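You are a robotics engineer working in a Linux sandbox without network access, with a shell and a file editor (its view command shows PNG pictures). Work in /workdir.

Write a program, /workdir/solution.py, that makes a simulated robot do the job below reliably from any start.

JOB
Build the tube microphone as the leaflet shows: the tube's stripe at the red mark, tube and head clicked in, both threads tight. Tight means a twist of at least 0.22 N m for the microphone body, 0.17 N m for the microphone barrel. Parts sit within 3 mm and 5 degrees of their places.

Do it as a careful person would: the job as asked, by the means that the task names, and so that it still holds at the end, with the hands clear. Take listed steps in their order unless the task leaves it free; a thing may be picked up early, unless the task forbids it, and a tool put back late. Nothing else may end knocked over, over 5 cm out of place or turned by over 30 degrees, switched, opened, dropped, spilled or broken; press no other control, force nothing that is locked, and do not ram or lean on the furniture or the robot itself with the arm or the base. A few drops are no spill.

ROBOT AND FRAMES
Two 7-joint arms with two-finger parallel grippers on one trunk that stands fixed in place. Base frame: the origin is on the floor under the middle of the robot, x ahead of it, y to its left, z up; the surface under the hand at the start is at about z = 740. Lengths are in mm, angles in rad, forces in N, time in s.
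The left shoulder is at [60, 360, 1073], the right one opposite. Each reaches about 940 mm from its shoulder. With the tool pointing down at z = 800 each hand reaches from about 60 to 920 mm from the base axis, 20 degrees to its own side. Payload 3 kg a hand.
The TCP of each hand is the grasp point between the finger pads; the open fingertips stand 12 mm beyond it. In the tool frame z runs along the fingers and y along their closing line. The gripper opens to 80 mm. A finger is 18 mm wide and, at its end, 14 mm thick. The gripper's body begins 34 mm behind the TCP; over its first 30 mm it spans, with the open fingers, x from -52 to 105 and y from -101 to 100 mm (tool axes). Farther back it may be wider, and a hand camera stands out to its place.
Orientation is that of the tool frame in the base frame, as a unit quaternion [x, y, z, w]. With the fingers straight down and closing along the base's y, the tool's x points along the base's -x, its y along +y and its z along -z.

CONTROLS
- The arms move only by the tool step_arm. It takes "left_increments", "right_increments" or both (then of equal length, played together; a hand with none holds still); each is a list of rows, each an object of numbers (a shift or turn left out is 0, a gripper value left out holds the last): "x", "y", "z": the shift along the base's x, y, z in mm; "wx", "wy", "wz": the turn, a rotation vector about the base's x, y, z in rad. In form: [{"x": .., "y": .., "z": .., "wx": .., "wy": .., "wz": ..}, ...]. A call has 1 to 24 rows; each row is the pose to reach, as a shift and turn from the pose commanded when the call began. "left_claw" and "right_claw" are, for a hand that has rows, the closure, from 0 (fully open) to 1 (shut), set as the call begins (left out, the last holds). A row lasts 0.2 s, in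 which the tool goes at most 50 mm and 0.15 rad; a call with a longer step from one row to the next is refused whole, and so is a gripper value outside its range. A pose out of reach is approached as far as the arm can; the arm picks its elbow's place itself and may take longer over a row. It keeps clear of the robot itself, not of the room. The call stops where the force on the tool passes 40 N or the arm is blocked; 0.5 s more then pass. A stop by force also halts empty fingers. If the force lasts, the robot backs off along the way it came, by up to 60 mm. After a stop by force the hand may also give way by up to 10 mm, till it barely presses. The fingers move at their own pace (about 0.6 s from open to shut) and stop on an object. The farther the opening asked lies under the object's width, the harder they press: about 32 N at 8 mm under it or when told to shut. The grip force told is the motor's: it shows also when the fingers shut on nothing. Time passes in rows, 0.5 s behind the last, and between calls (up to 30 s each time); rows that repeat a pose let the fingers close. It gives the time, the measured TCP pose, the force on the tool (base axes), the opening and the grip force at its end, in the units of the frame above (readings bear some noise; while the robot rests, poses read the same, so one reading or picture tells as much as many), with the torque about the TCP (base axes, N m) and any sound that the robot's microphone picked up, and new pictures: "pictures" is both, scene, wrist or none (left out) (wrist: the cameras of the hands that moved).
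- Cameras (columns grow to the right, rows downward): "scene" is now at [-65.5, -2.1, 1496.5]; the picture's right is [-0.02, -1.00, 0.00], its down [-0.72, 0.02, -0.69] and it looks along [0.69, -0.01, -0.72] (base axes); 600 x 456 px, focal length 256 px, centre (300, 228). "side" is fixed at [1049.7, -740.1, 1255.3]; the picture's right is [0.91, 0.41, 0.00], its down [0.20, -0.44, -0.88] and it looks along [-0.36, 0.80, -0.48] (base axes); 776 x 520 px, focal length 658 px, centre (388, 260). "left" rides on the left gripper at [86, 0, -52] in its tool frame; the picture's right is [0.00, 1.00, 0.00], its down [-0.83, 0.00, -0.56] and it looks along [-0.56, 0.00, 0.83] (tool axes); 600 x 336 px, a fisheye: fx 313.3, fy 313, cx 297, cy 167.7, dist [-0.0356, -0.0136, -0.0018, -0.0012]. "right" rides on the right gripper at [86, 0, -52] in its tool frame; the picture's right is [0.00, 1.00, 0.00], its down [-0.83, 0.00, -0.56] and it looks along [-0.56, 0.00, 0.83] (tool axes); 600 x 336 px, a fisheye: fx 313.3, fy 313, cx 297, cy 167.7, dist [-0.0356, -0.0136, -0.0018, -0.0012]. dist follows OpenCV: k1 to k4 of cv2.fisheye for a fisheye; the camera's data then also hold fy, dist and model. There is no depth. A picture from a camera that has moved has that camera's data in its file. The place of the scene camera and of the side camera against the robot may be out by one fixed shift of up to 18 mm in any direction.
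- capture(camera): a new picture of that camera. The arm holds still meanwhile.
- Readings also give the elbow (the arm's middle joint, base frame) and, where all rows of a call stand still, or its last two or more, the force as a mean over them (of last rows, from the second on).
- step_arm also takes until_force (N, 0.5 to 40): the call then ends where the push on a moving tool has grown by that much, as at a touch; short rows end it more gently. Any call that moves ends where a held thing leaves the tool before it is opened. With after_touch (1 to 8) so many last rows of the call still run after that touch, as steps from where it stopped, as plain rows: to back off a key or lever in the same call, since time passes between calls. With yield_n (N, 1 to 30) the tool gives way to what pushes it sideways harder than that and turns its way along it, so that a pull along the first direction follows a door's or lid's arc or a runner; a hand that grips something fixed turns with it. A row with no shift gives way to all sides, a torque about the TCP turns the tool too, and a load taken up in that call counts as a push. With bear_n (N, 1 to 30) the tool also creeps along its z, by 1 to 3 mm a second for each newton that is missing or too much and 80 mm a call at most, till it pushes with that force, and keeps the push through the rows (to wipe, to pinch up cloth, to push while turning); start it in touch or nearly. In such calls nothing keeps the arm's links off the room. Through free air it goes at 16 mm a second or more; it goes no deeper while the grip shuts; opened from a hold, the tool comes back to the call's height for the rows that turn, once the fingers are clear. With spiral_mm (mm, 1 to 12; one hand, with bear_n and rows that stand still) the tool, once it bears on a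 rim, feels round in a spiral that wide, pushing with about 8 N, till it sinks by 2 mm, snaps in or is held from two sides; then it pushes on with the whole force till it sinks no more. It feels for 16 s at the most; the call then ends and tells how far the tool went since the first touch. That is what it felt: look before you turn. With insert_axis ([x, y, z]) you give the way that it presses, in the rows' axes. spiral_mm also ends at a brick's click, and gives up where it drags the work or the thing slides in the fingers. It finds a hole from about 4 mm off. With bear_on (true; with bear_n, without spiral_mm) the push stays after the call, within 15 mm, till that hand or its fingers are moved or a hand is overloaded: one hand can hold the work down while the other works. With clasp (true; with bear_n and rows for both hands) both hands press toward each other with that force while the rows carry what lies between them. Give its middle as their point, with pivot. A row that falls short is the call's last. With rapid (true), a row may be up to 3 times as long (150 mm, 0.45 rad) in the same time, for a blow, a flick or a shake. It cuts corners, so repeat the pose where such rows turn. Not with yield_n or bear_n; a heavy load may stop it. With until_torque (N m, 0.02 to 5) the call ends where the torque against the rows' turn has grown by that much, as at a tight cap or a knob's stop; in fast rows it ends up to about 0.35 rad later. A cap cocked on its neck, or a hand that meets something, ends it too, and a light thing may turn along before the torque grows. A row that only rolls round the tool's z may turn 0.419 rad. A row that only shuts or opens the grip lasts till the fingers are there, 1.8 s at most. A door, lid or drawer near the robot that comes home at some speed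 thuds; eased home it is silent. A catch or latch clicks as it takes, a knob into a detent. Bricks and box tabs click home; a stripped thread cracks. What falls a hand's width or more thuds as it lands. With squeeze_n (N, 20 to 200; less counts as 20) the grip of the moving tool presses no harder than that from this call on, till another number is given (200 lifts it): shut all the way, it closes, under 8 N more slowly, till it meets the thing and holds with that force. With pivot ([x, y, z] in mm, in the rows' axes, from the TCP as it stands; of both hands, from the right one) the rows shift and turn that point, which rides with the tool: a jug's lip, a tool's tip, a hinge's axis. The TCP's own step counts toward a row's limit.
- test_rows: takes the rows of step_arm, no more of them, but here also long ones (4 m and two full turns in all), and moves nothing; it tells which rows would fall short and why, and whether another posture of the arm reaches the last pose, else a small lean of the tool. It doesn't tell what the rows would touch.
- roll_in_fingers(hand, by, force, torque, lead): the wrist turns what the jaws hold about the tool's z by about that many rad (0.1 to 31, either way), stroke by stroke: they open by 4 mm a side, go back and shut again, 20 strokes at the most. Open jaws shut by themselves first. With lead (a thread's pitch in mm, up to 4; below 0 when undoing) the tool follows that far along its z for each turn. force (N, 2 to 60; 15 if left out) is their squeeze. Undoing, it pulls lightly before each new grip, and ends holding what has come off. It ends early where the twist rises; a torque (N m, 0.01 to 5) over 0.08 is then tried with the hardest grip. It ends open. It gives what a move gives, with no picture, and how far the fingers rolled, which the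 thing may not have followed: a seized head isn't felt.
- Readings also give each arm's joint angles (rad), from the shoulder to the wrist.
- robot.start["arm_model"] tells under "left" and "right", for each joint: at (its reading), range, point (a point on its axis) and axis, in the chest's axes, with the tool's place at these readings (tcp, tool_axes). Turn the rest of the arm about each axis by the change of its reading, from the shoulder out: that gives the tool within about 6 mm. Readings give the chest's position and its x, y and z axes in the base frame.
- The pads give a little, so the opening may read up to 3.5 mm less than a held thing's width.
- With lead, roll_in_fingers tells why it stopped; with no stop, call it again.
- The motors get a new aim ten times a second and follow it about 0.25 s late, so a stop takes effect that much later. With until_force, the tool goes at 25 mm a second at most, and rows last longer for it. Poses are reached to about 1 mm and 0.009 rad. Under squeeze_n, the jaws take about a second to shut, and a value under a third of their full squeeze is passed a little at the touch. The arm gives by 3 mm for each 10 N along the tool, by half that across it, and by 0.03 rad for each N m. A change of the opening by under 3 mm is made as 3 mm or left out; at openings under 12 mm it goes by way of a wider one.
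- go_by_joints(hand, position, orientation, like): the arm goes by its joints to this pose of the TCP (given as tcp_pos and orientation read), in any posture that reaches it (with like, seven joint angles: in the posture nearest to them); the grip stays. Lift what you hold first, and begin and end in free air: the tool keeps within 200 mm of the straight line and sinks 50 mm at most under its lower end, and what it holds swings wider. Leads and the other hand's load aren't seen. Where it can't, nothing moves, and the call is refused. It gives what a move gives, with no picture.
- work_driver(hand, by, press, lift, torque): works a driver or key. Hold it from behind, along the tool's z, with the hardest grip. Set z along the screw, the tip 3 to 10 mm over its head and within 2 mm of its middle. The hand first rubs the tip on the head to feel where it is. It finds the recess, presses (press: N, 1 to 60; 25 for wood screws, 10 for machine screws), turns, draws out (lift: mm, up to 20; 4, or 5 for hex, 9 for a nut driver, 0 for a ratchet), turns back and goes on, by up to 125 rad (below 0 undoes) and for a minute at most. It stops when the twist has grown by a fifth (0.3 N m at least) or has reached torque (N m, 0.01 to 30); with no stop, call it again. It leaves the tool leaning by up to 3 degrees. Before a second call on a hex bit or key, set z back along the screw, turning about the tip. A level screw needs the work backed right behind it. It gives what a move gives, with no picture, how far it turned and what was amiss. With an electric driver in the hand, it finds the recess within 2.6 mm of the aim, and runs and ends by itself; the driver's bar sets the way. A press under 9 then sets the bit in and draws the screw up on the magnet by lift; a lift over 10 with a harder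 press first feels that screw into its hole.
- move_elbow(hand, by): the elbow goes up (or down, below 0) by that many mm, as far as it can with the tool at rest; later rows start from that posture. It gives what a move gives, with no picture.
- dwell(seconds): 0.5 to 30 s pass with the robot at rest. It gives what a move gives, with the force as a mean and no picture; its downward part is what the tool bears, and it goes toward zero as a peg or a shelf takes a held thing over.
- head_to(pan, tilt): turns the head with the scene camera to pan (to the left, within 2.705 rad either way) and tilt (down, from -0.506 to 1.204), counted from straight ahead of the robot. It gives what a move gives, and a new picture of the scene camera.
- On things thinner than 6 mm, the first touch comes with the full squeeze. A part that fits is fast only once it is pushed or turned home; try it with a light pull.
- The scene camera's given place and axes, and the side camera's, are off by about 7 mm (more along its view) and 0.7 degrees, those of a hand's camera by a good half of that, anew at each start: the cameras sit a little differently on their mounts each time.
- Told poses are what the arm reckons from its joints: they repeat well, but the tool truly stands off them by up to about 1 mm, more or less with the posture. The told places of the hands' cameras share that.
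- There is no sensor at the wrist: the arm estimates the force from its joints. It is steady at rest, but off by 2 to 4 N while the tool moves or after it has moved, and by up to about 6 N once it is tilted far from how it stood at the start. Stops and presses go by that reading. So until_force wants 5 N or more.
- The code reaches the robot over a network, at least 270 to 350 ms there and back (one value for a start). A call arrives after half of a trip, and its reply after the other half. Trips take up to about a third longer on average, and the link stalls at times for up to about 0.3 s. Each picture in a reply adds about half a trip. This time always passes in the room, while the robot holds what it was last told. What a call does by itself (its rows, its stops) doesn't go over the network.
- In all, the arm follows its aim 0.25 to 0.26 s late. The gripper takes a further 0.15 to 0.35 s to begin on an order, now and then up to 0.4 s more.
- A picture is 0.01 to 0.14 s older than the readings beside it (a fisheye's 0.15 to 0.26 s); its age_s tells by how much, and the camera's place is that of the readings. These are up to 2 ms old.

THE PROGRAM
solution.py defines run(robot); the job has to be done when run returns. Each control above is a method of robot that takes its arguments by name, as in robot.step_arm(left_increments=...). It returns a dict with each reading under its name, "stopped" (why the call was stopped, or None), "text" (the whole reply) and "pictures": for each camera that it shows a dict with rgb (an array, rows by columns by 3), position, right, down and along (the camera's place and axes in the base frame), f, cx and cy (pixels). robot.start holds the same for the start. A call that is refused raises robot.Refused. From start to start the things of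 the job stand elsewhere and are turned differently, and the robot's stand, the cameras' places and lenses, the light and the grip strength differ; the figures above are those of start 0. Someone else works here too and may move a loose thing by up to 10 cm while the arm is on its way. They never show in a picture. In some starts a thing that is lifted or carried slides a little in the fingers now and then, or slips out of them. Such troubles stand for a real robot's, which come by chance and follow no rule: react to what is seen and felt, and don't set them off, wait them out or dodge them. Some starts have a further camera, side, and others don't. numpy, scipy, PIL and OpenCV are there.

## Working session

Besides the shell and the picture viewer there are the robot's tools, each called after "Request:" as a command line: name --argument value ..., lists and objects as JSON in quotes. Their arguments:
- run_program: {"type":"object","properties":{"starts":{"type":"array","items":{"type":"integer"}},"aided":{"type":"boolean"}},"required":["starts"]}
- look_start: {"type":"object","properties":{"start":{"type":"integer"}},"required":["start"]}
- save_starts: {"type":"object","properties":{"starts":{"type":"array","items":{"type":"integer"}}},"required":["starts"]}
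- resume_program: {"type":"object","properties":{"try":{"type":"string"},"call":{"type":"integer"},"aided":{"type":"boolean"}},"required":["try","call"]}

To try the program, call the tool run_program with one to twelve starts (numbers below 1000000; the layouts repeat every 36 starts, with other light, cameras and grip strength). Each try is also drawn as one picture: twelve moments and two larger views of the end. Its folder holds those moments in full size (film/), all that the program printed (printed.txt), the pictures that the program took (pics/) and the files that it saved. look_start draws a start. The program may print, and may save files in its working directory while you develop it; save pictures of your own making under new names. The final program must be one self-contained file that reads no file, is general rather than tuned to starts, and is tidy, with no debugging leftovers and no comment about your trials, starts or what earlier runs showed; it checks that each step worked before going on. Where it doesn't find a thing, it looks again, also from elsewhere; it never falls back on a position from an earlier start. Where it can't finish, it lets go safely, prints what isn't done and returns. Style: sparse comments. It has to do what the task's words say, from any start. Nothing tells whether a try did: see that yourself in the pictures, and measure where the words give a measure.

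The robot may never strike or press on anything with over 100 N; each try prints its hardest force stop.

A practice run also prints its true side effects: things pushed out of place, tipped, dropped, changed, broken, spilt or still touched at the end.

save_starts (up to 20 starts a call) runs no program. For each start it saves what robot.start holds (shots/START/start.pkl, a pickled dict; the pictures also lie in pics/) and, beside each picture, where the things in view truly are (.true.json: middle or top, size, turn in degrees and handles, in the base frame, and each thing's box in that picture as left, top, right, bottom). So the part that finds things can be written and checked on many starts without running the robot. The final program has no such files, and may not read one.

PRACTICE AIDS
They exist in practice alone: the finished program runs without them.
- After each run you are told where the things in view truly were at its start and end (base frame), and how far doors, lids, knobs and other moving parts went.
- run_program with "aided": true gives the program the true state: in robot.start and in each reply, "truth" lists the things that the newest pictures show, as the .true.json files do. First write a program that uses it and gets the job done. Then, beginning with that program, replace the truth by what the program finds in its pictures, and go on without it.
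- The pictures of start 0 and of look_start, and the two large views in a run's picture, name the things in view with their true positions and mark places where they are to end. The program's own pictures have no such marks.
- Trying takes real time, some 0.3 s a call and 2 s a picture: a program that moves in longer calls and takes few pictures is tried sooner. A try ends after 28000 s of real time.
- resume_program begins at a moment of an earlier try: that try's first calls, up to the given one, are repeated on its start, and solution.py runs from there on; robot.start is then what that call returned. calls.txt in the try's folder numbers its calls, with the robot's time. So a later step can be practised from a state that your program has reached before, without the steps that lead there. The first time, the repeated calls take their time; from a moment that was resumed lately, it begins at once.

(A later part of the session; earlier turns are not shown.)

View /tmp/a.png

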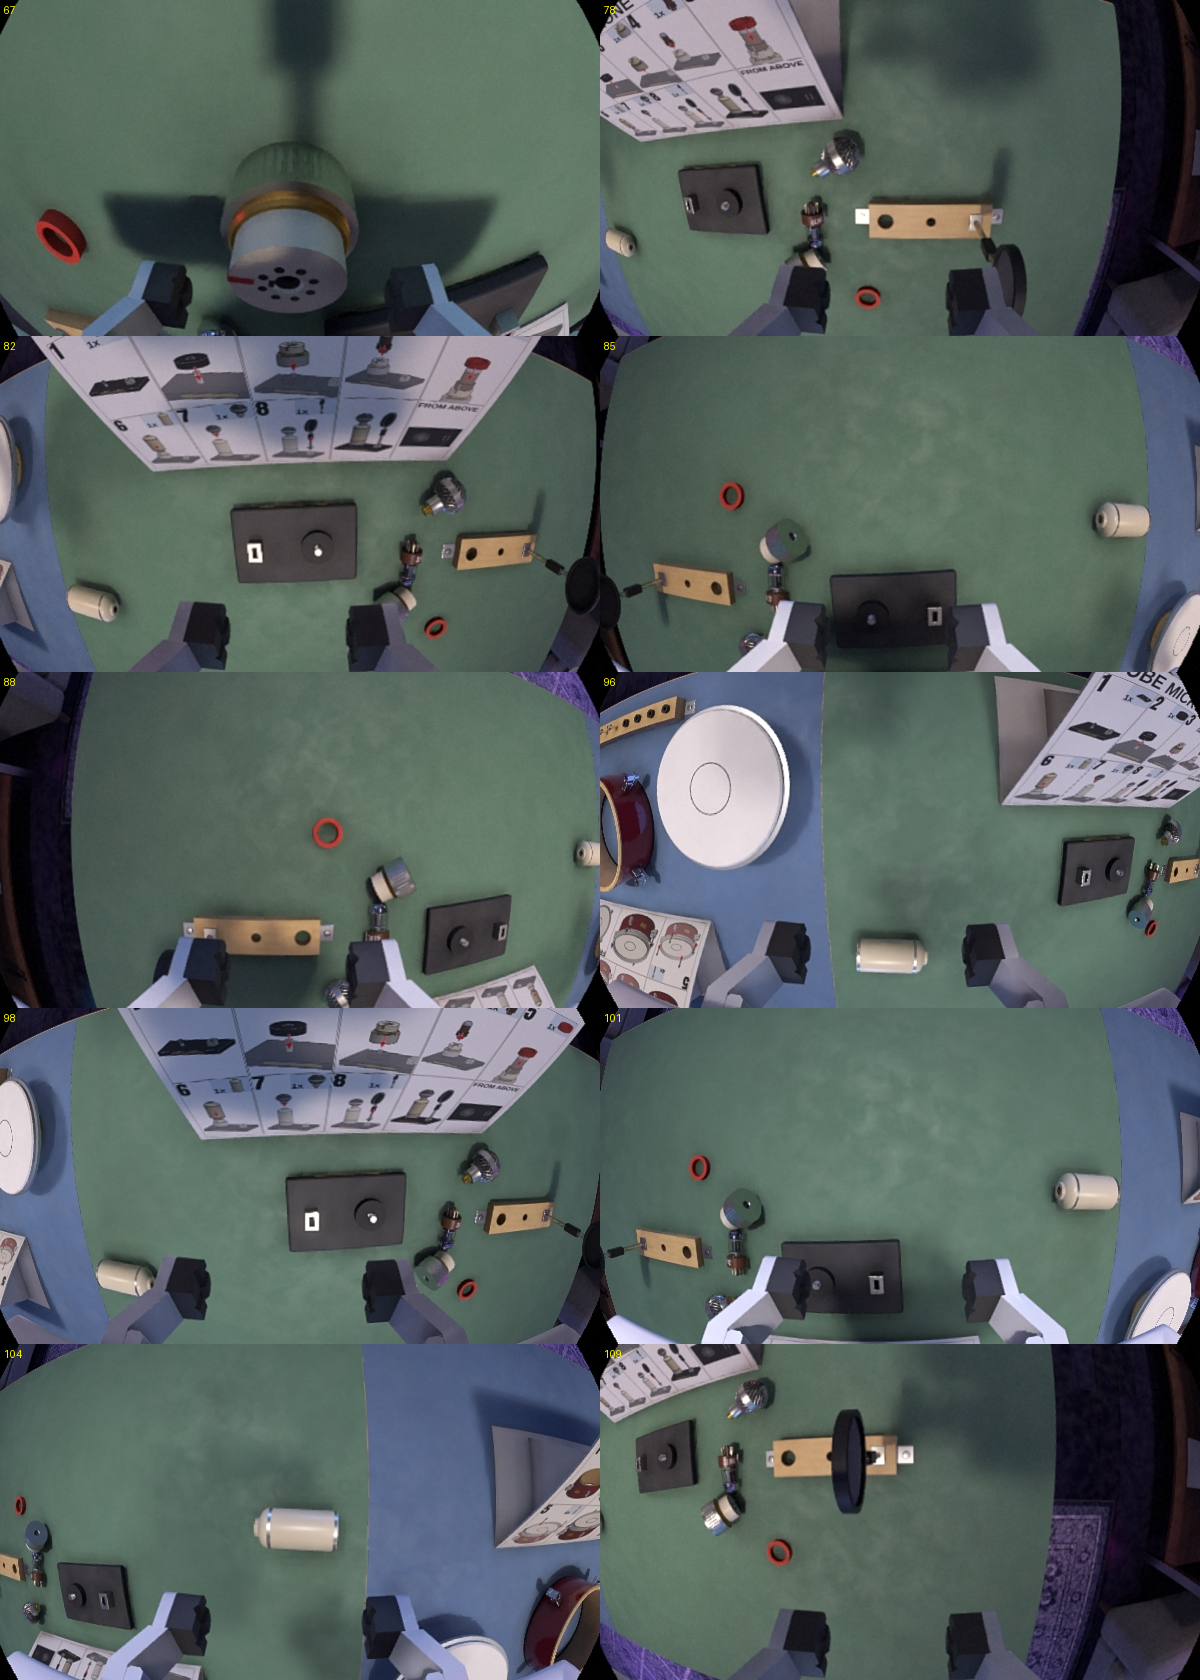

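```bash
cd /workdir/dev; cat h_scout.py; sed -n 220,330p g_rig.py
```

```text
# ---------------------------------------------------------------- keeping track of the things

STATIONS = (((430, 340), (430, 40), (730, 40), (730, 340)), ((580, 480), (380, 190), (590, 190), (800, 190)))
YAWS = np.linspace(0, 2 * np.pi, 24, endpoint=False)
LOOSE = ("ring", "barrel", "body", "tube", "head", "washer")
RACKED = shift(-62, 0, 2)
STANDING = (4, 4, 0.1, 0.003, 0.003, 0.02)
ON_PLATE = Box((-78, 78), (-48, 48), (0, PLATE + 15))


def grasp(height, yaw=0.0, lean=0.0):
    """A tool pose in a part's frame. It leans about the closing line; -pi/2 puts the camera by the lower end."""
    return spin(Z, yaw) @ shift(z=height) @ DOWN @ spin(Y, lean)


def backed(T, *distances):
    return [T @ shift(z=-distance) for distance in distances]


def aim(eye, target, right):
    """The tool pose that puts the hand's camera at the eye, looking at the target."""
    z = unit(np.subtract(target, eye))
    x = unit(right - z * (right @ z))
    return pose(eye, np.c_[x, np.cross(z, x), z]) @ inv(CAMERA)


def level(T):
    """The pose set flat on the table."""
    return shift(*T[:2, 3], TABLE) @ spin(Z, bearing(T[:, 0]))


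def rolled_like(T, model):
    """The pose turned about its own z to lie nearest to the model."""
    twist = T[:3, :3].T @ model[:3, :3]
    return T @ spin(Z, np.arctan2(twist[1, 0] - twist[0, 1], twist[0, 0] + twist[1, 1]))


class Scout(Rig):
    def known(self, *but):
        return [(T, SHAPES[name]) for name, T in self.things.items() if name not in but]

    def room(self, points, *but):
        """Distance of the points from the nearest thing."""
        return np.min([shape.distance(put(inv(T), points)) for T, shape in self.known(*but)], axis=0)

    def note(self, name, T, quality, doubt):
        if quality > doubt:
            self.things[name] = T
        return quality > doubt

    def perched(self, name, T):
        """Whether a part at this pose rests or leans on the foot."""
        if name not in ROUND or "foot" not in self.things:
            return False
        return ON_PLATE.distance(put(inv(self.things["foot"]) @ T, BULK[name][:, :3])).min() < 0

    def search(self, name, views, last):
        return Search(name, views, self.known(name), self.perched(name, last))

    def on_plate(self, name, views):
        search, foot = Search(name, views, self.known(), perched=True), self.things["foot"]
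        if name != "washer":
            return search.best(foot[:2, 3] - 110, foot[:2, 3] + 110)
        places = [foot @ shift(x, y, PLATE) for x in range(-72, 73, 24) for y in range(-48, 49, 24)]  # black on black
        fits = [fit(SHAPES[name], T, views, (10, 10, 0.1, 1e-4, 1e-4, 1e-4), others=search.others) for T in places]
        return search.settle(max(fits, key=second)[0])

    def locate(self, name, views, on_foot):
        """The best pose for a thing on the table, or else on the foot."""
        T, quality = Search(name, views, self.known()).best()
        other = self.on_plate(name, views) if on_foot and name in ROUND and quality < 0.45 else (T, 0)
        return other if other[1] > max(quality + 0.08, 0.38) else (T, quality)

    def empty_hands(self):
        return [hand for hand in HANDS if hand not in self.held]

    def overview(self, stations):
        """Pictures of the whole table from both hands, taken high above it."""
        views = []
        for hand in self.empty_hands():
            self.park(OTHER[hand])
            for x, y in stations:
                eye = np.array([x, y * self.arms[hand].side, 1160.0])
                near = x < 600
                self.go(hand, [[aim(eye, (x + 90 if near else x - 10, 0.94 * eye[1], TABLE), Y if near else -Y)]])
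                views.append(self.look(hand))
            if self.casts[hand] is None:
                own = views[-len(stations):]
                self.casts[hand], self.mounts[hand] = mat_colour(own), find_mount(own)
                for view in own:
                    view.cast = self.casts[hand]
        return views

    def find(self, names):
        """Finds these things anew, from more places if need be. Gives the pictures."""
        views, last = [], {name: self.things[name] for name in names if name in self.things and name != "shield"}
        for stations, doubt in zip(STATIONS, (0.3, 0.2)):
            views += self.overview(stations)
            self.things = {name: T for name, T in self.things.items() if name not in names}
            for name in last:
                self.note(name, *self.search(name, views, last[name]).settle(last[name]), 0.4)
            for name in names:
                if name == "shield" and "rack" in self.things:
                    racked = [fit(SHAPES[name], T, views, STANDING) for T in self.things["rack"] @ ENDS @ RACKED]
                    self.note(name, *max(racked, key=second), doubt + 0.05)
                if name not in self.things:
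                    self.note(name, *self.locate(name, views, "foot" not in names), doubt + 0.1 * (name == "shield"))
            if all(name in self.things for name in names):
                break
        return views

    def study_tube(self):
        """From afar its glass hardly shows, nor so which way it lies."""
        if "tube" in self.things:
            self.spot("tube", self.peer(put(self.things["tube"], 15 * Z), distance=110))

    def survey(self):
        for hand in HANDS:
            self.jaws(hand, 80)
            self.glide(hand, moved(self.at[hand], max(1110 - self.at[hand][2, 3], 0) * Z))
        views = self.find(("leaflet", "rack", "shield", "foot", *LOOSE))
        for name in ("leaflet", "rack", "foot"):
            if name not in self.things:
                raise Trouble(f"the {name} isn't to be seen")
        upright = [(T, SHAPES[name]) for name, T in self.things.items()
                   if name in ("foot", "rack", "ring", "body", "washer") and T[2, 2] > 0.99]
        for hand in HANDS:
            self.mounts[hand] = find_mount([view for view in views if view.hand == hand], upright)
        self.fence_off(Search("foot", views, self.known()))
        self.study_tube()

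    def fence_off(self, search):
        """Keeps the arms out of what lies beyond the sides of the mat."""
        for side in (-1, 1):
            ys = side * np.arange(380, 800, 10)
            ground = np.stack(np.meshgrid(np.arange(450, 900, 15), ys, [TABLE], indexing="ij"), -1)[:, :, 0]
            beyond = ys[np.median(search.presence("mat", ground), axis=0) < 0.2]
            if len(beyond):
                self.fences.append(Box((200, 1300), sorted((beyond[0] + 10 * side, 1500 * side)), (0, 1010)))

    def peer(self, point, distance=90):
        """A close picture of a point, from the hand that gets there best."""
        slants = [(yaw, lean) for yaw in YAWS[::2] for lean in (0, -0.3, 0.3, -0.6)]
        paths = [backed(shift(*point) @ grasp(0, *slant), distance) for slant in slants]
        costs = np.abs(slants)[:, 1]
        hand = max(self.empty_hands(), key=lambda hand: (self.plan(hand, paths, 80, skip=(OTHER[hand],))[0] - costs).max())
        self.park(OTHER[hand])
        self.go(hand, paths, costs)
        return self.look(hand)

    def sight_work(self, view, others=(), pivot=STUD, doubt=0.35):
        """Moves the foot, and what is built on it, to where the picture shows them."""
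        foot, others = self.things["foot"], [*others, *self.known(*self.built)]
        work = Group(*[Placed(inv(foot) @ self.things[name], solid) for name in self.built for solid in SHAPES[name].solids])
        frame = level(foot) @ pivot
        settle = lambda yaw, *freedom: fit(work, frame @ spin(Z, yaw) @ inv(pivot), [view], freedom, frame, others)
        T, share = settle(0, 3, 3, 0.3, 1e-4, 1e-4, 0.02)
        if share < 0.55:
            other = max((settle(yaw, 5, 5, 0.3, 1e-4, 1e-4, 0.12) for yaw in np.arange(-2, 3) / 4), key=second)
            T, share = other if other[1] > max(share + 0.1, 0.55) else (T, share)
        if share < doubt:
            raise FootMoved("the foot isn't where it was")
        for name in self.built:
            self.things[name] = T @ inv(foot) @ self.things[name]

    def spot(self, name, view):
        """Looks for a part on the table near its last place. Tells whether it is there."""
        last = self.things[name]
        view.cast = light_at(view, last[:3, 3])
        search = self.search(name, [view], last)
        T, quality = search.settle(last)
        for radius, doubt in ((40, 0.45), (130, 0.3)):
            if quality < doubt:
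                other = search.best(last[:2, 3] - radius, last[:2, 3] + radius)
                T, quality = other if other[1] > quality + 0.1 else (T, quality)
        if name == "barrel":  # its two ends look much alike
            other = search.settle(search.swung(T, 2)[-1])
            T, quality = other if other[1] > quality + 0.08 else (T, quality)
        return self.note(name, T, quality, 0.25)
            if LET_SLIP not in str(stopped):
                break
        return stopped

    def glide(self, hand, goal, speed=120):
        """Moves the tool in a straight line through free air."""
        for _ in range(3):
            stopped = self.step(hand, goal, speed)
            if stopped:
                raise Trouble(stopped)
            if gap(self.told(hand), goal) < 3:
                return
            self.at[hand] = self.told(hand)
        raise Trouble(f"the {hand} arm fell short")

    def jaws(self, hand, opening, squeeze=200):
        claw = {f"{hand}_claw": float(np.clip(1 - opening / 80, 0, 1))}
        for _ in range(4 if abs(self.opening(hand) - opening) > 1 else 0):  # a stop by force undoes the order
            if not self.step(hand, self.at[hand], rest=2, squeeze_n=squeeze, **claw):
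                break

    def park(self, hand):
        side = self.arms[hand].side
        spot = shift(400, 520 * side, 1130)
        if gap(self.at[hand], spot) > 20:
            self.go(hand, [[spot @ spin(Z, side * yaw) @ DOWN] for yaw in (0.4, -1.2, -2.4)])
```

```bash
cd /workdir/dev; cat z_debug.py; cat main.py; cat resume.sh; cat build.sh; cat lg.sh; cat d_parts.py
```

```text
# ================================================================ DEBUG (dev only)
import pickle, time, re, copy
np.set_printoptions(precision=2, suppress=True, linewidth=200)
DBG = dict(n=0, views=[], log=None, truth={}, t0=time.time())
def dlog(*a):
    if DBG['log'] is None: DBG['log'] = open('log.txt', 'w')
    print(f"[{DBG['n']}]", *a, file=DBG['log'], flush=True)
_call = Rig.call
def _dcall(self, control, **k):
    try: r = _call(self, control, **k)
    except Refusal as e:
        dlog('REFUSED', e, k.get('hand'), np.array(k.get('like', 0)), 'from', self.joints(k.get('hand', 'left'))); DBG['refused'] = DBG.get('refused', 0) + 1; raise
    DBG['n'] += 1
    hand = k.get('hand') or k.get('camera') or ('left' if 'left_increments' in k else 'right')
    opts = {a: (round(b, 2) if isinstance(b, float) else b) for a, b in k.items() if not a.endswith('increments') and a not in ('position', 'like', 'orientation', 'hand', 'camera') and (a, b) != ('squeeze_n', 200)}
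    rows = k.get(hand + '_increments')
    way = np.array([rows[-1].get(c, 0) for c in ('x', 'y', 'z', 'wx', 'wy', 'wz')]) if rows else ''
    extra = [l for l in r['text'].split('\n') if not re.match(r'(left_|right_|time_s|chest|head pan)', l)] if control != 'capture' else []
    g = self.reading
    if not DBG.get('quiet') or r['stopped']: dlog(f"t{g['time_s']:.0f}", control, hand, way, opts, '->', np.array(g[hand + '_tcp_pos']), 'F', np.array(g[hand + '_ft_force']), 'M', np.array(g[hand + '_moment']), 'w', g[hand + '_grip_width'], g[hand + '_finger_force'], re.sub(r"\w+ joints allow[^]]*]|the commanded pose.*|stops so far: \d+, the hardest at \d+ N", '', ' '.join(extra)))
    for t in r.get('truth', ()):
        DBG['truth'][t['name']] = t
    return r
Rig.call = _dcall
_look = Rig.look
def _dlook(self, hand):
    v = _look(self, hand)
    v.n, v.fits = DBG['n'], []
    DBG['views'].append(dict(n=v.n, hand=hand, picture=v.picture, mount=v.mount, opening=v.opening, cast=v.cast, fits=v.fits,
                             things=dict(self.things), held=dict(self.held), at=dict(self.at), truth=dict(DBG['truth'])))
    return v
Rig.look = _dlook
_fit = fit
def fit(shape, T, views, freedom, frame=None, others=()):
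    R, share = _fit(shape, T, views, freedom, frame, others)
    axes = np.eye(3) if frame is None else frame[:3, :3]
    if len(views) == 1 and hasattr(views[0], 'fits'):
        name = next((n for n, s in SHAPES.items() if s is shape), 'group')
        v = views[0]
        v.fits.append((name, R, share, v.project(put(R, visible_outline(v, shape, R, others)[0])), __import__('sys')._getframe(1).f_code.co_name))
        if v.fits[-1][-1] != 'settle' and __import__('sys')._getframe(3).f_code.co_name != '<lambda>' and (v.fits[-1][-1] != '<lambda>' or freedom[4] + freedom[5] < 0.05):
            dlog('   fit', name, v.fits[-1][-1], f'{share:.2f}', 'at', R[:3, 3], 'moved', (R[:3, 3] - T[:3, 3]) @ axes, np.degrees(rotvec(R[:3, :3] @ T[:3, :3].T) @ axes))
    return R, share
def _wrap(cls, name, show=lambda self, r, a: ''):
    f = getattr(cls, name)
    def g(self, *a, **k):
        r = f(self, *a, **k)
        dlog('  ', name, *[x for x in a if isinstance(x, str)], show(self, r, a))
        return r
    setattr(cls, name, g)
_P = lambda T: f"{T[:3, 3]} hd {np.degrees(bearing(T[:, 2 if T[2, 2] < .99 else 0])):.0f} tilt {np.degrees(np.arccos(np.clip(T[2, 2], -1, 1))):.0f}"
_wrap(Search, 'best', lambda s, r, a: f'{s.name} q {r[1]:.2f} {_P(r[0])}')
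_wrap(Scout, 'spot', lambda s, r, a: f'{r} {_P(s.things[a[0]])}')
_wrap(Hands, 'choose', lambda s, r, a: r and f'{r.hand} w{r.grasp.width} cost {r.grasp.cost:.2f}')
_stripe = stripe_in
def stripe_in(p, f):
    r = _stripe(p, f); dlog('   stripe', np.degrees(r[0]).round(1), round(r[1], 2), [(round(np.degrees(a)), round(float(b), 2)) for a, b in (peak(x.filled(0)) for x in p)]); return r
_swing = swing_in
def swing_in(views, name, *a):
    r = _swing(views, name, *a); r and dlog('   swing_in', name, r); return r
def TR(name):
    t = DBG['truth'].get({'foot':'microphone foot','washer':'shock washer','ring':'tube damper ring','body':'microphone body','tube':'microphone tube','barrel':'microphone barrel','head':'capsule head','shield':'pop shield'}[name])
    return t and f"TRUE {name} {t['centre']} yaw {t['yaw']} tilt {t['tilt']} z {t['foot_top_z']}"
def checkpoint(job, tag):
    dlog('CHECKPOINT', tag)
    pickle.dump({k: v for k, v in job.__dict__.items() if k not in ('robot', 'reading', 'fences')} | dict(n=DBG['n'], fence_ends=[b.ends for b in job.fences], reading={k: v for k, v in job.reading.items() if k != 'pictures'}, arms=None, model={k: job.reading.get(k) for k in ('arm_model', 'chest position')}), open(f'cp_{DBG["n"]}_{tag}.pkl', 'wb'))
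def restore(robot, cls, blob):
    import base64
    st = pickle.loads(base64.b64decode(blob))
    robot.start.update({k: v for k, v in st['model'].items() if k not in robot.start})
    cls.camera_ahead = lambda s, h: 0
    job = cls(robot); DBG['n'] = st.pop('n')
    job.fences = [Box(*e) for e in st.pop('fence_ends')]
    for k in ('arms', 'model', 'reading'): st.pop(k)
    job.__dict__.update(st)
    return job
def dump():
    for d in DBG['views']:
        d['picture'] = dict(d['picture'])
        d['picture']['rgb'] = cv2.imencode('.png', d['picture']['rgb'])[1]
    pickle.dump(DBG['views'], open('views.pkl', 'wb'))
    print('calls', DBG['n'], 'real', round(time.time() - DBG['t0']))

_wrap(Builder, 'height', lambda s, r, a: f'{s.held[a[0]][0]} {r:.1f}')
_wrap(Builder, 'stands_at', lambda s, r, a: f'{r:.1f} {TR(a[0])}')
_wrap(Planner, 'foot_course', lambda s, r, a: f'{_P(s.things["foot"])} -> ' + str([([d is drag for d in DRAGS].index(True), len(way) - 1, _P(way[-1])) for drag, way in r]))
_wrap(Hands, 'push_clear'); _wrap(Hands, 'put_down'); _wrap(Hands, 'hand_over')
_tw = Builder.twist
def _twist(self, hand):
    DBG['quiet'] = True; r = _tw(self, hand); DBG['quiet'] = False; DBG.setdefault('tw', []).append(r); return r
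Builder.twist = _twist
_wrap(Builder, 'tighten', lambda s, r, a: f"{r} {DBG.pop('tw')}")
_persist = Builder.persist
def _dpersist(self, name, *a):
    checkpoint(self, name); r = _persist(self, name, *a); dlog('DONE', name, r, TR(name)); return r
_wrap(Scout, 'sight_work', lambda s, r, a: f"{_P(s.things['foot'])} {TR('foot')}")
_wrap(Hands, 'check_load', lambda s, r, a: f"{s.held[a[0]][0]} at {inv(s.held[a[0]][1])[:3, 3]} z {s.held[a[0]][1][:3, 2]} {TR(s.held[a[0]][0])}")
_wrap(Builder, 'pluck_ring', lambda s, r, a: r)
Builder.persist = _dpersist
_print = print
def print(*a, **k):
    e = __import__('sys').exception()
    if 'file' not in k and e and not isinstance(e, Trouble): a += (__import__('traceback').format_exc(),)
    if 'file' not in k: dlog('PRINT', *a); _print(f"[{DBG['n']}]", *a)
    else: _print(*a, **k)
_run = run
def run(robot):
    try: _run(robot)
    finally: dump()
#!/bin/bash
# usage: resume.sh main.py checkpoint.pkl
cd /workdir; dev/build.sh $1; echo "BLOB='$(base64 -w0 $2)'" >> solution.py
#!/bin/bash
# usage: build.sh main.py   (with debug layer);  build.sh  (final)
cd /workdir
if [ -n "$1" ]; then cat dev/[a-y]_*.py dev/z_debug.py "$@" > solution.py; else cat dev/[a-y]_*.py > solution.py; fi
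python3 -m py_compile solution.py
#!/bin/bash
# lg.sh run [from] [to] : short log
d=$(ls -d /workdir/runs/*$1 | tail -1)
awk -F'[][]' -v a=${2:-0} -v b=${3:-99999} '$2>=a && $2<=b' $d/log.txt | grep -v "go_by_joints.*[0-9] *$" | grep -v "step_arm.*{} ->.*[0-9] *$" | grep -v "capture" | grep -v " choose " | sed -E 's/ M \[[^]]*\]//; s/\[0\. 0\. 0\. 0\. 0\. 0\.\] //; s/the force on the tool changed by as much as was asked/felt/; s/ +/ /g' | cut -c1-${W:-330}


# ---------------------------------------------------------------- the parts
# Each has z along its axis as built.

PLATE = 19
STUD, SLOT = shift(-30.2, 0, PLATE), shift(52.5, 0, PLATE + 19)
BOARD = shift(y=-96) @ spin(X, -np.pi / 6)
MARK_TOP = 48.5
PIN_HOLES = [(8.75 * np.cos(a), 8.75 * np.sin(a), 48, 1.5) for a in (np.arange(8) + 0.5) * np.pi / 4]
SHAPES = {
    "foot": Group(painted("black", Box((-85.3, 85.3), (-55, 55), (0, 16.3))),
                  painted("black", Plain(np.eye(4), Box((-80, 80), (-50, 50), (0, PLATE)))),
                  painted("steel", Placed(STUD, Cone(0, 25, 5, rims=(1,)))),
                  painted("steel", Placed(SLOT, Box((-9, 9), (-13, 13), (-19, 0)))),
                  Placed(SLOT, Drawing([rectangle((-3, 3), (-7.2, 7.2), 0)]))),
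    "washer": Group(painted("black", Cone(0, 14, 21.5)), Drawing(circles=[(0, 0, 14, 5.5)])),
    "body": Group(painted("white", Plain(np.eye(4), Cone(0, 6, 25))), Cone(0, 26.6, 26.3),
                  painted("brass", Cone(26.6, 32.3, 22.4, rims=(0,))), painted("white", Cone(32.3, 48, 19.8)),
                  Drawing([rectangle((11.4, 20), (-1.4, 1.4), MARK_TOP)], [*PIN_HOLES, (0, 0, 0, 5)])),
    "tube": Group(Cone(-14, 0, 3.6, rims=(0,)), painted("brown", Cone(0, 16, 16.4)),
                  Cone(16, 44, 13.4, rims=(), clear=True), painted("steel", Plain(np.eye(4), Cone(16, 46, 10))),
                  Plain(np.eye(4), Ball(44, 14)), Dome(46, 10.9)),
    "ring": Group(painted("red", Cone(0, 12, 19.5, bore=13.5))),
    "barrel": Group(Cone(0, 4, 26.2, bore=22.5, rims=(0,)), painted("white", Cone(4, 82, 26.2)),
                    Cone(82, 86, 26.2, rims=(1,)), painted("white", Cone(86, 94.5, 26.2, 23.5, rims=())),
                    Cone(94.5, 99, 23.5, 13, rims=()), Cone(99, 104, 12.1), Drawing(circles=[(0, 0, 104, 6.3)])),
    "head": Group(painted("steel", Ball(0, 24.6)), Cone(-5.2, 5.2, 25), painted("steel", Cone(-36.4, -21, 11.6)),
                  painted("brass", Cone(-46.4, -36.4, 5.9, rims=(0,)))),
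    "shield": Group(painted("black", Placed(shift(z=180) @ spin(Y, np.pi / 2),
                                            Group(Cone(-4.9, 4.9, 40, bore=35), Cone(-1, 1, 35, rims=())))),
                    painted("black", Box((-6.3, 6.3), (-6.3, 6.3), (85, 123))), Cone(19.5, 140, 3.6, rims=()),
                    Box((-9, 9), (-11.2, 11.2), (18, 19.5)), Plain(np.eye(4), Box((-2, 2), (-6, 6), (0, 18)))),
    "rack": Group(painted("wood", Box((-85, 85), (-25, 25), (0, 20))), Box((-106, 106), (-11, 11), (0, 2)),
                  Drawing(circles=[(0, 0, 20, 6)])),
    "leaflet": Group(painted("white", Placed(BOARD, Box((-210, 210), (0, 4), (0, 304)))),
                     Plain(shift(y=97) @ spin(X, 0.155), Box((-210, 210), (-8, 0), (0, 266)))),
}
FITTINGS, STEM = Group(*SHAPES["foot"].solids[2:]), Group(*SHAPES["shield"].solids[1:])
EXTENT = {"foot": 105, "washer": 26, "body": 56, "tube": 62, "ring": 24, "barrel": 110, "head": 52, "shield": 225,
          "rack": 108, "leaflet": 340}
ROUND = ("washer", "body", "tube", "ring", "barrel", "head")
MIDDLE = {"tube": 8, "barrel": 44, "body": 24, "shield": 180}
# Rise, roll and tilt where a part lies unevenly.
WOBBLE = {"head": (0.7, 1e-4, 0.25), "body": (1, 1e-4, 0.05), "shield": (3, 0.1, 0.04)}
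SLACK = {"leaflet": 10, "shield": 12}


def lying(height, degrees):
    return shift(z=height) @ spin(Y, np.radians(degrees))


UPRIGHT = np.eye(4)
ENDS = np.array([UPRIGHT, spin(Z, np.pi)])
# The ways a thing can rest on the table, the usual one first.
RESTS = {"leaflet": [UPRIGHT], "rack": [UPRIGHT], "foot": [UPRIGHT], "tube": [lying(18, 96)],
         "washer": [UPRIGHT, lying(21.5, 90)], "ring": [UPRIGHT, lying(19.5, 90)], "barrel": [lying(26, 90), UPRIGHT],
         "body": [UPRIGHT, lying(26, 90), lying(33.2, 110), lying(48, 180)],
         "head": [lying(25, tilt) for tilt in (90, 66, 125, 160)], "shield": [lying(6, 91) @ shift(z=-180)]}


def bulk(name):
    """Small balls that line a part."""
    span = np.arange(-220, 221, 10)
    points = np.stack(np.meshgrid(span, span, span + 5), -1).reshape(-1, 3)
    points = points[abs(SHAPES[name].distance(points) + 3) < 5]
    return np.c_[points, np.full(len(points), 5)]


BULK = {name: bulk(name) for name in (*ROUND, "foot", "shield")}
```

```bash
cd /workdir; dev/build.sh dev/main.py; cat dev/main.py | head; wc -l solution.py
```

```text
_run = run
def run(robot):
    try: _run(robot)
    finally: dump()
2181 solution.py
```

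Request:
run_program --starts '[391,399]' --aided true

```text
start 391: the program ran to its end; ended at 1916 s after 815 calls; force stops 0; side effects: tm shield on the floor; picture: runs/070_start391/film.png
truly, at the start (base frame, mm): microphone foot middle [572.0, 37.0, 762.0], turned -87.0 degrees; shock washer middle [733.0, -64.0, 747.0], turned 120.0 degrees; tube damper ring middle [730.0, 276.0, 746.0], turned 52.0 degrees; pop shield middle [590.0, 432.0, 852.0], turned 90.0 degrees; microphone body middle [731.0, 119.0, 764.0], turned 159.0 degrees; microphone tube middle [600.0, 203.0, 756.0], turned 61.0 degrees; microphone barrel middle [696.0, -322.0, 766.0], turned -93.0 degrees; capsule head middle [505.0, 242.0, 765.0], turned -149.0 degrees; leaflet middle [364.0, 38.0, 873.0], turned 93.0 degrees; drum head middle [440.0, -555.0, 809.0], turned -90.0 degrees
truly, at the end (base frame, mm): microphone foot middle [571.0, 38.0, 762.0], turned -87.0 degrees; shock washer middle [569.0, 68.0, 766.0], turned 138.0 degrees; tube damper ring middle [569.0, 68.0, 844.0], turned -4.0 degrees; pop shield middle [416.0, 1054.0, 7.0], turned -21.0 degrees; microphone body middle [569.0, 68.0, 797.0], turned -174.0 degrees; microphone tube middle [569.0, 68.0, 843.0], turned -175.0 degrees; microphone barrel middle [569.0, 68.0, 851.0], turned -84.0 degrees; capsule head middle [570.0, 68.0, 928.0], turned -156.0 degrees; drum head middle [440.0, -555.0, 809.0], turned -90.0 degrees
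[207] Trouble with the ring: the ring doesn't sit in its place.
[378] Trouble with the shield: the shield has slipped out of the fingers.
[436] Trouble with the shield: the shield isn't to be seen.
[497] Trouble with the shield: the shield isn't to be seen.
[576] Trouble with the shield: the shield isn't to be seen.
[642] Trouble with the shield: the shield isn't to be seen.
[701] Trouble with the shield: the shield isn't to be seen.
[755] Trouble with the shield: the shield isn't to be seen.
[813] Trouble with the shield: the shield isn't to be seen.
[813] Stopped: the shield couldn't be put in place.
[815] Not fitted: shield.
[815] calls 815 real 1653

start 399: the program ran to its end; ended at 333 s after 174 calls; force stops 0; side effects: none; picture: runs/070_start399/film.png
truly, at the start (base frame, mm): microphone foot middle [852.0, -262.0, 762.0], turned 180.0 degrees; shock washer middle [630.0, -247.0, 747.0], turned 70.0 degrees; tube damper ring middle [752.0, 222.0, 746.0], turned 68.0 degrees; pop shield middle [590.0, 332.0, 852.0], turned 90.0 degrees; microphone body middle [649.0, -13.0, 764.0], turned 39.0 degrees; microphone tube middle [589.0, 117.0, 756.0], turned 115.0 degrees; microphone barrel middle [794.0, -8.0, 766.0], turned -177.0 degrees; capsule head middle [449.0, 326.0, 765.0], turned -52.0 degrees; drum head middle [440.0, -655.0, 809.0], turned -90.0 degrees; leaflet middle [363.0, -35.0, 873.0], turned 93.0 degrees
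truly, at the end (base frame, mm): microphone foot middle [597.0, -103.0, 762.0], turned 145.0 degrees; shock washer middle [399.0, -522.0, 747.0], turned 99.0 degrees; tube damper ring middle [752.0, 222.0, 746.0], turned 68.0 degrees; pop shield middle [590.0, 332.0, 852.0], turned 90.0 degrees; microphone body middle [649.0, -13.0, 764.0], turned 39.0 degrees; microphone tube middle [589.0, 117.0, 756.0], turned 115.0 degrees; microphone barrel middle [794.0, -8.0, 766.0], turned -177.0 degrees; capsule head middle [449.0, 326.0, 765.0], turned -52.0 degrees; drum head middle [432.0, -656.0, 809.0], turned -93.0 degrees
[131] Trouble with the washer: the washer doesn't go on.
[144] Trouble with the washer: the washer doesn't go on.
[145] Trouble with the washer: there is no room to set the washer down.
[159] Trouble with the washer: there is no room to set the washer down.
[162] Trouble with the washer: there is no room to set the washer down.
[163] Trouble with the washer: there is no room to set the washer down.
[164] Trouble with the washer: there is no room to set the washer down.
[165] Trouble with the washer: there is no room to set the washer down.
[165] Stopped: the washer couldn't be put in place.
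[166] Stopped: there is no room to set the washer down.
[174] Not fitted: washer, body, tube, ring, barrel, head, shield.
[174] calls 174 real 342
```

```bash
cd /workdir/dev; W=260 ./lg.sh 070_start399 85 175
```

```text
[85] fit group <lambda> 0.72 at [ 774.6 -219.38 739.61] moved [ 0.01 -0.04 -0.39] [ 0. 0. -0.14]
[85] sight_work [ 774.6 -219.38 739.61] hd 145 tilt 0 TRUE foot [774.0, -221.0, 762.0] yaw 145.0 tilt 0 z [740.0, 785.0]
[89] t180 step_arm right [ -0. -0. -25. 0. 0. 0.] {'until_force': 12} -> [ 732.3 -189.4 773.4] F [3.1 0. 1.2] w 34.1 0.0 
[90] t181 step_arm right {'right_claw': 0.93} -> [ 732. -189.1 773.5] F [1.6 0.8 1.3] w 17.9 31.1 
[104] t202 step_arm right {'right_claw': 0.57} -> [557. -69.2 774.6] F [ 3.2 -1.2 -0.2] w 34.1 0.0 
[106] fit group <lambda> 0.84 at [ 597.98 -101.96 739.35] moved [-3.97 4.99 -0.65] [ 0. -0. -0.12]
[106] sight_work [ 597.98 -101.96 739.35] hd 145 tilt 0 TRUE foot [597.0, -102.0, 762.0] yaw 145.0 tilt 0 z [740.0, 785.0]
[106] foot_course [ 597.98 -101.96 739.35] hd 145 tilt 0 -> []
[106] DONE foot True TRUE foot [597.0, -102.0, 762.0] yaw 145.0 tilt 0 z [740.0, 785.0]
[106] CHECKPOINT washer
[107] t208 step_arm right {'right_claw': 0.26} -> [554.7 -65.9 836.5] F [ 1.8 1.3 -1.3] w 59.0 0.1 
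[109] spot washer True [ 629.03 -246.6 740. ] hd 0 tilt 0
[112] spot washer True [ 628.89 -246.6 740. ] hd 0 tilt 0
[116] t220 step_arm right [ 0. 0. -25. 0. 0. 0.] {'until_force': 12} -> [ 629.6 -247.6 754.9] F [2.1 1.2 0.9] w 59.0 0.1 
[117] t222 step_arm right {'right_claw': 0.61} -> [ 629.6 -247.7 754.7] F [1.9 1.3 0.9] w 41.3 31.2 
[121] fit washer seek_held 0.64 at [ 622.44 -119.05 813.7 ] moved [ 0.03 -0.05 -0.23] [ 0. -0. 0.]
[121] check_load right washer at [ 0. 0.06 14.27] z [ 0. 0. -1.] TRUE washer [624.0, -119.0, 820.0] yaw 79.0 tilt 0 z [813.0, 828.0]
[121] fit group <lambda> 0.79 at [ 597.2 -101.59 739.96] moved [ 0.85 0.15 -0.04] [-0. 0. -0.02]
[121] sight_work [ 597.2 -101.59 739.96] hd 145 tilt 0 TRUE foot [597.0, -102.0, 762.0] yaw 145.0 tilt 0 z [740.0, 785.0]
[123] fit washer seek_held 0.68 at [ 621.5 -118.99 796.32] moved [ 0.2 0.02 -0.11] [ 0. -0. 0.]
[123] check_load right washer at [ 0.19 0.15 14.16] z [ 0. 0. -1.] TRUE washer [623.0, -119.0, 803.0] yaw 79.0 tilt 0 z [796.0, 810.0]
[123] fit group <lambda> 0.79 at [ 597.15 -100.72 739.8 ] moved [ 0.54 -0.69 -0.2 ] [0. 0. 0.09]
[123] sight_work [ 597.15 -100.72 739.8 ] hd 145 tilt 0 TRUE foot [597.0, -102.0, 762.0] yaw 145.0 tilt 0 z [740.0, 785.0]
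[125] fit washer seek_held 0.62 at [ 621.76 -118.63 788.42] moved [ 0.23 0.01 -0.05] [ 0. -0. 0.]
[125] check_load right washer at [ 0.39 0.26 14.11] z [ 0. 0. -1.] TRUE washer [623.0, -118.0, 795.0] yaw 80.0 tilt 1 z [787.0, 802.0]
[125] fit group <lambda> 0.76 at [ 596.99 -100.64 740.19] moved [0.18 0.03 0.19] [ 0. 0. -0.02]
[125] sight_work [ 596.99 -100.64 740.19] hd 145 tilt 0 TRUE foot [597.0, -102.0, 762.0] yaw 145.0 tilt 0 z [740.0, 785.0]
[127] t234 step_arm right [ 0. 0. -32. 0. 0. 0.] {'until_force': 7} -> [ 622.5 -117.4 799.5] F [ 0.6 -0.5 1.2] w 41.3 31.0 stopped in row 3 (right hand): felt; 
[127] height right washer 25.8
[128] t236 step_arm right [ -0.37 -0.02 -27.83 -0. -0.01 -0. ] {'until_force': 10} -> [ 622.6 -117.4 799.2] F [ 0.9 -0.2 0.8] w 41.3 31.3 stopped in row 4 (right hand): felt; 
[128] height right washer 25.5
[129] t238 step_arm right [ -0.47 -0.02 -27.53 -0. -0.01 -0. ] {'until_force': 10} -> [ 622.5 -117.5 798.7] F [ 1.7 -1.1 0.8] w 41.3 31.0 stopped in row 5 (right hand): felt; 
[129] height right washer 25.0
[130] t242 step_arm right {'bear_n': 10, 'spiral_mm': 3, 'insert_axis': [0, 0, -1]} -> [ 621.9 -119.2 790.3] F [2. 1.5 1.3] w 42.9 31.5 the right tool went since the first touch: [-1.0, -1.8, -7.8] stopped in row 3 (right hand): it sank and bears again, or is 
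[130] height right washer 16.6
[131] PRINT Trouble with the washer: the washer doesn't go on.
[133] fit washer seek_held 0.47 at [ 618.23 -121.15 822.42] moved [ 4.72 -0.01 -7.89] [ 0. 0. -0.]
[133] check_load right washer at [4.47 2.62 6.23] z [ 0. 0. -1.] TRUE washer [623.0, -118.0, 821.0] yaw 78.0 tilt 9 z [810.0, 833.0]
[133] fit group <lambda> 0.78 at [ 597.15 -101.21 739.69] moved [-0.46 0.37 -0.31] [-0. 0. -0.03]
[133] sight_work [ 597.15 -101.21 739.69] hd 145 tilt 0 TRUE foot [597.0, -102.0, 762.0] yaw 145.0 tilt 0 z [740.0, 785.0]
[135] fit washer seek_held 0.59 at [ 620.17 -118.24 796.03] moved [ 0.76 0.13 -0.71] [0. 0. 0.]
[135] check_load right washer at [5.19 2.89 5.52] z [ 0. 0. -1.] TRUE washer [626.0, -115.0, 794.0] yaw 78.0 tilt 9 z [783.0, 806.0]
[135] fit group <lambda> 0.76 at [ 596.86 -100.87 740.21] moved [ 0.43 -0.11 0.21] [-0. 0. -0.02]
[135] sight_work [ 596.86 -100.87 740.21] hd 145 tilt 0 TRUE foot [597.0, -102.0, 762.0] yaw 145.0 tilt 0 z [740.0, 785.0]
[138] fit washer seek_held 0.42 at [ 626.27 -115.2 791.58] moved [-3.87 -0. -0.25] [ 0. 0. -0.]
[138] check_load right washer at [1.84 0.96 5.27] z [ 0. 0. -1.] TRUE washer [628.0, -114.0, 790.0] yaw 77.0 tilt 22 z [772.0, 808.0]
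[138] fit group <lambda> 0.80 at [ 597.08 -101.27 740.31] moved [-0.41 0.2 0.31] [-0. -0. 0.02]
[138] sight_work [ 597.08 -101.27 740.31] hd 145 tilt 0 TRUE foot [597.0, -102.0, 762.0] yaw 145.0 tilt 0 z [740.0, 785.0]
[140] t254 step_arm right [ 0. 0. -32. 0. 0. 0.] {'until_force': 7} -> [ 624.2 -118.1 793.9] F [4.9 1.1 0.3] w 42.4 31.7 stopped in row 2 (right hand): felt; 
[140] height right washer 29.4
[141] t256 step_arm right [ -0.64 0.51 -31.39 -0. 0. 0. ] {'until_force': 10} -> [ 624.1 -118.1 793.9] F [5.2 1.3 0.4] w 42.4 31.2 stopped in row 5 (right hand): felt; 
[141] height right washer 29.4
[142] t258 step_arm right [ -0.54 0.51 -31.39 -0. 0. 0. ] {'until_force': 10} -> [ 624. -118.2 794. ] F [5.6 1.6 0.3] w 42.4 31.0 stopped in row 5 (right hand): felt; 
[142] height right washer 29.5
[143] t264 step_arm right {'bear_n': 10, 'spiral_mm': 3, 'insert_axis': [0, 0, -1]} -> [ 623.9 -118.2 793.9] F [2.2 0.4 2.6] w 42.4 30.7 the right tool went since the first touch: [0.0, 0.0, 0.0] stopped in row 3 (right hand): it sank and bears again, or is he
[143] height right washer 29.4
[144] PRINT Trouble with the washer: the washer doesn't go on.
[145] fit washer seek_held 0.45 at [ 621.12 -118.52 806.31] moved [ 0.76 -0.01 -2.83] [-0. 0. -0.]
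[145] check_load right washer at [2.49 1.35 2.43] z [ 0. 0. -1.] TRUE washer [624.0, -117.0, 802.0] yaw 75.0 tilt 26 z [782.0, 821.0]
[145] PRINT Trouble with the washer: there is no room to set the washer down.
[158] foot_course [ 597.21 -102.5 740.31] hd 145 tilt 0 -> []
[159] fit washer seek_held 0.27 at [ 396.48 -527.87 1133.24] moved [ 5.54 0.02 -5.75] [0. 0. 0.]
[159] check_load right washer at [2.49 1.35 2.43] z [ 0. 0. -1.] TRUE washer [400.0, -520.0, 1123.0] yaw 104.0 tilt 26 z [1103.0, 1142.0]
[159] PRINT Trouble with the washer: there is no room to set the washer down.
[162] fit washer seek_held 0.28 at [ 396.76 -527.28 1132.59] moved [ 5.02 0.02 -5.1 ] [0. 0. 0.]
[162] check_load right washer at [2.49 1.35 2.43] z [ 0. 0. -1.] TRUE washer [400.0, -520.0, 1123.0] yaw 104.0 tilt 26 z [1103.0, 1142.0]
[162] PRINT Trouble with the washer: there is no room to set the washer down.
[163] fit washer seek_held 0.32 at [ 396.63 -527.45 1133.09] moved [ 5.32 0.04 -5.6 ] [0. 0. 0.]
[163] check_load right washer at [2.49 1.35 2.43] z [ 0. 0. -1.] TRUE washer [400.0, -520.0, 1123.0] yaw 104.0 tilt 26 z [1103.0, 1142.0]
[163] PRINT Trouble with the washer: there is no room to set the washer down.
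[164] fit washer seek_held 0.33 at [ 396.4 -527.98 1133.4 ] moved [ 5.89 0.06 -5.91] [0. 0. 0.]
[164] check_load right washer at [2.49 1.35 2.43] z [ 0. 0. -1.] TRUE washer [400.0, -520.0, 1123.0] yaw 104.0 tilt 26 z [1103.0, 1142.0]
[164] PRINT Trouble with the washer: there is no room to set the washer down.
[165] fit washer seek_held 0.32 at [ 396.39 -528.01 1133.44] moved [ 5.92 0.06 -5.95] [0. 0. 0.]
[165] check_load right washer at [2.49 1.35 2.43] z [ 0. 0. -1.] TRUE washer [400.0, -520.0, 1123.0] yaw 104.0 tilt 26 z [1103.0, 1142.0]
[165] PRINT Trouble with the washer: there is no room to set the washer down.
[165] DONE washer False TRUE washer [400.0, -520.0, 1123.0] yaw 104.0 tilt 26 z [1103.0, 1142.0]
[165] PRINT Stopped: the washer couldn't be put in place.
[166] fit washer seek_held 0.27 at [ 396.42 -528.05 1133.36] moved [ 5.95 0.02 -5.87] [0. 0. 0.]
[166] check_load right washer at [2.49 1.35 2.43] z [ 0. 0. -1.] TRUE washer [400.0, -520.0, 1123.0] yaw 104.0 tilt 26 z [1103.0, 1142.0]
[166] PRINT Stopped: there is no room to set the washer down.
[167] t320 step_arm right [ 0. 0. -389.96 0. 0. 0. ] {'until_force': 8} -> [ 399.1 -519.9 762.4] F [ 1.9 -0.6 -0.2] w 42.1 30.4 stopped in row 24 (right hand): felt; 
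[168] t322 step_arm right {'right_claw': 0.28} -> [ 399. -519.8 762.9] F [1.5 0.1 0.4] w 57.2 0.1 
[174] PRINT Not fitted: washer, body, tube, ring, barrel, head, shield.
[174] PRINT calls 174 real 342
```

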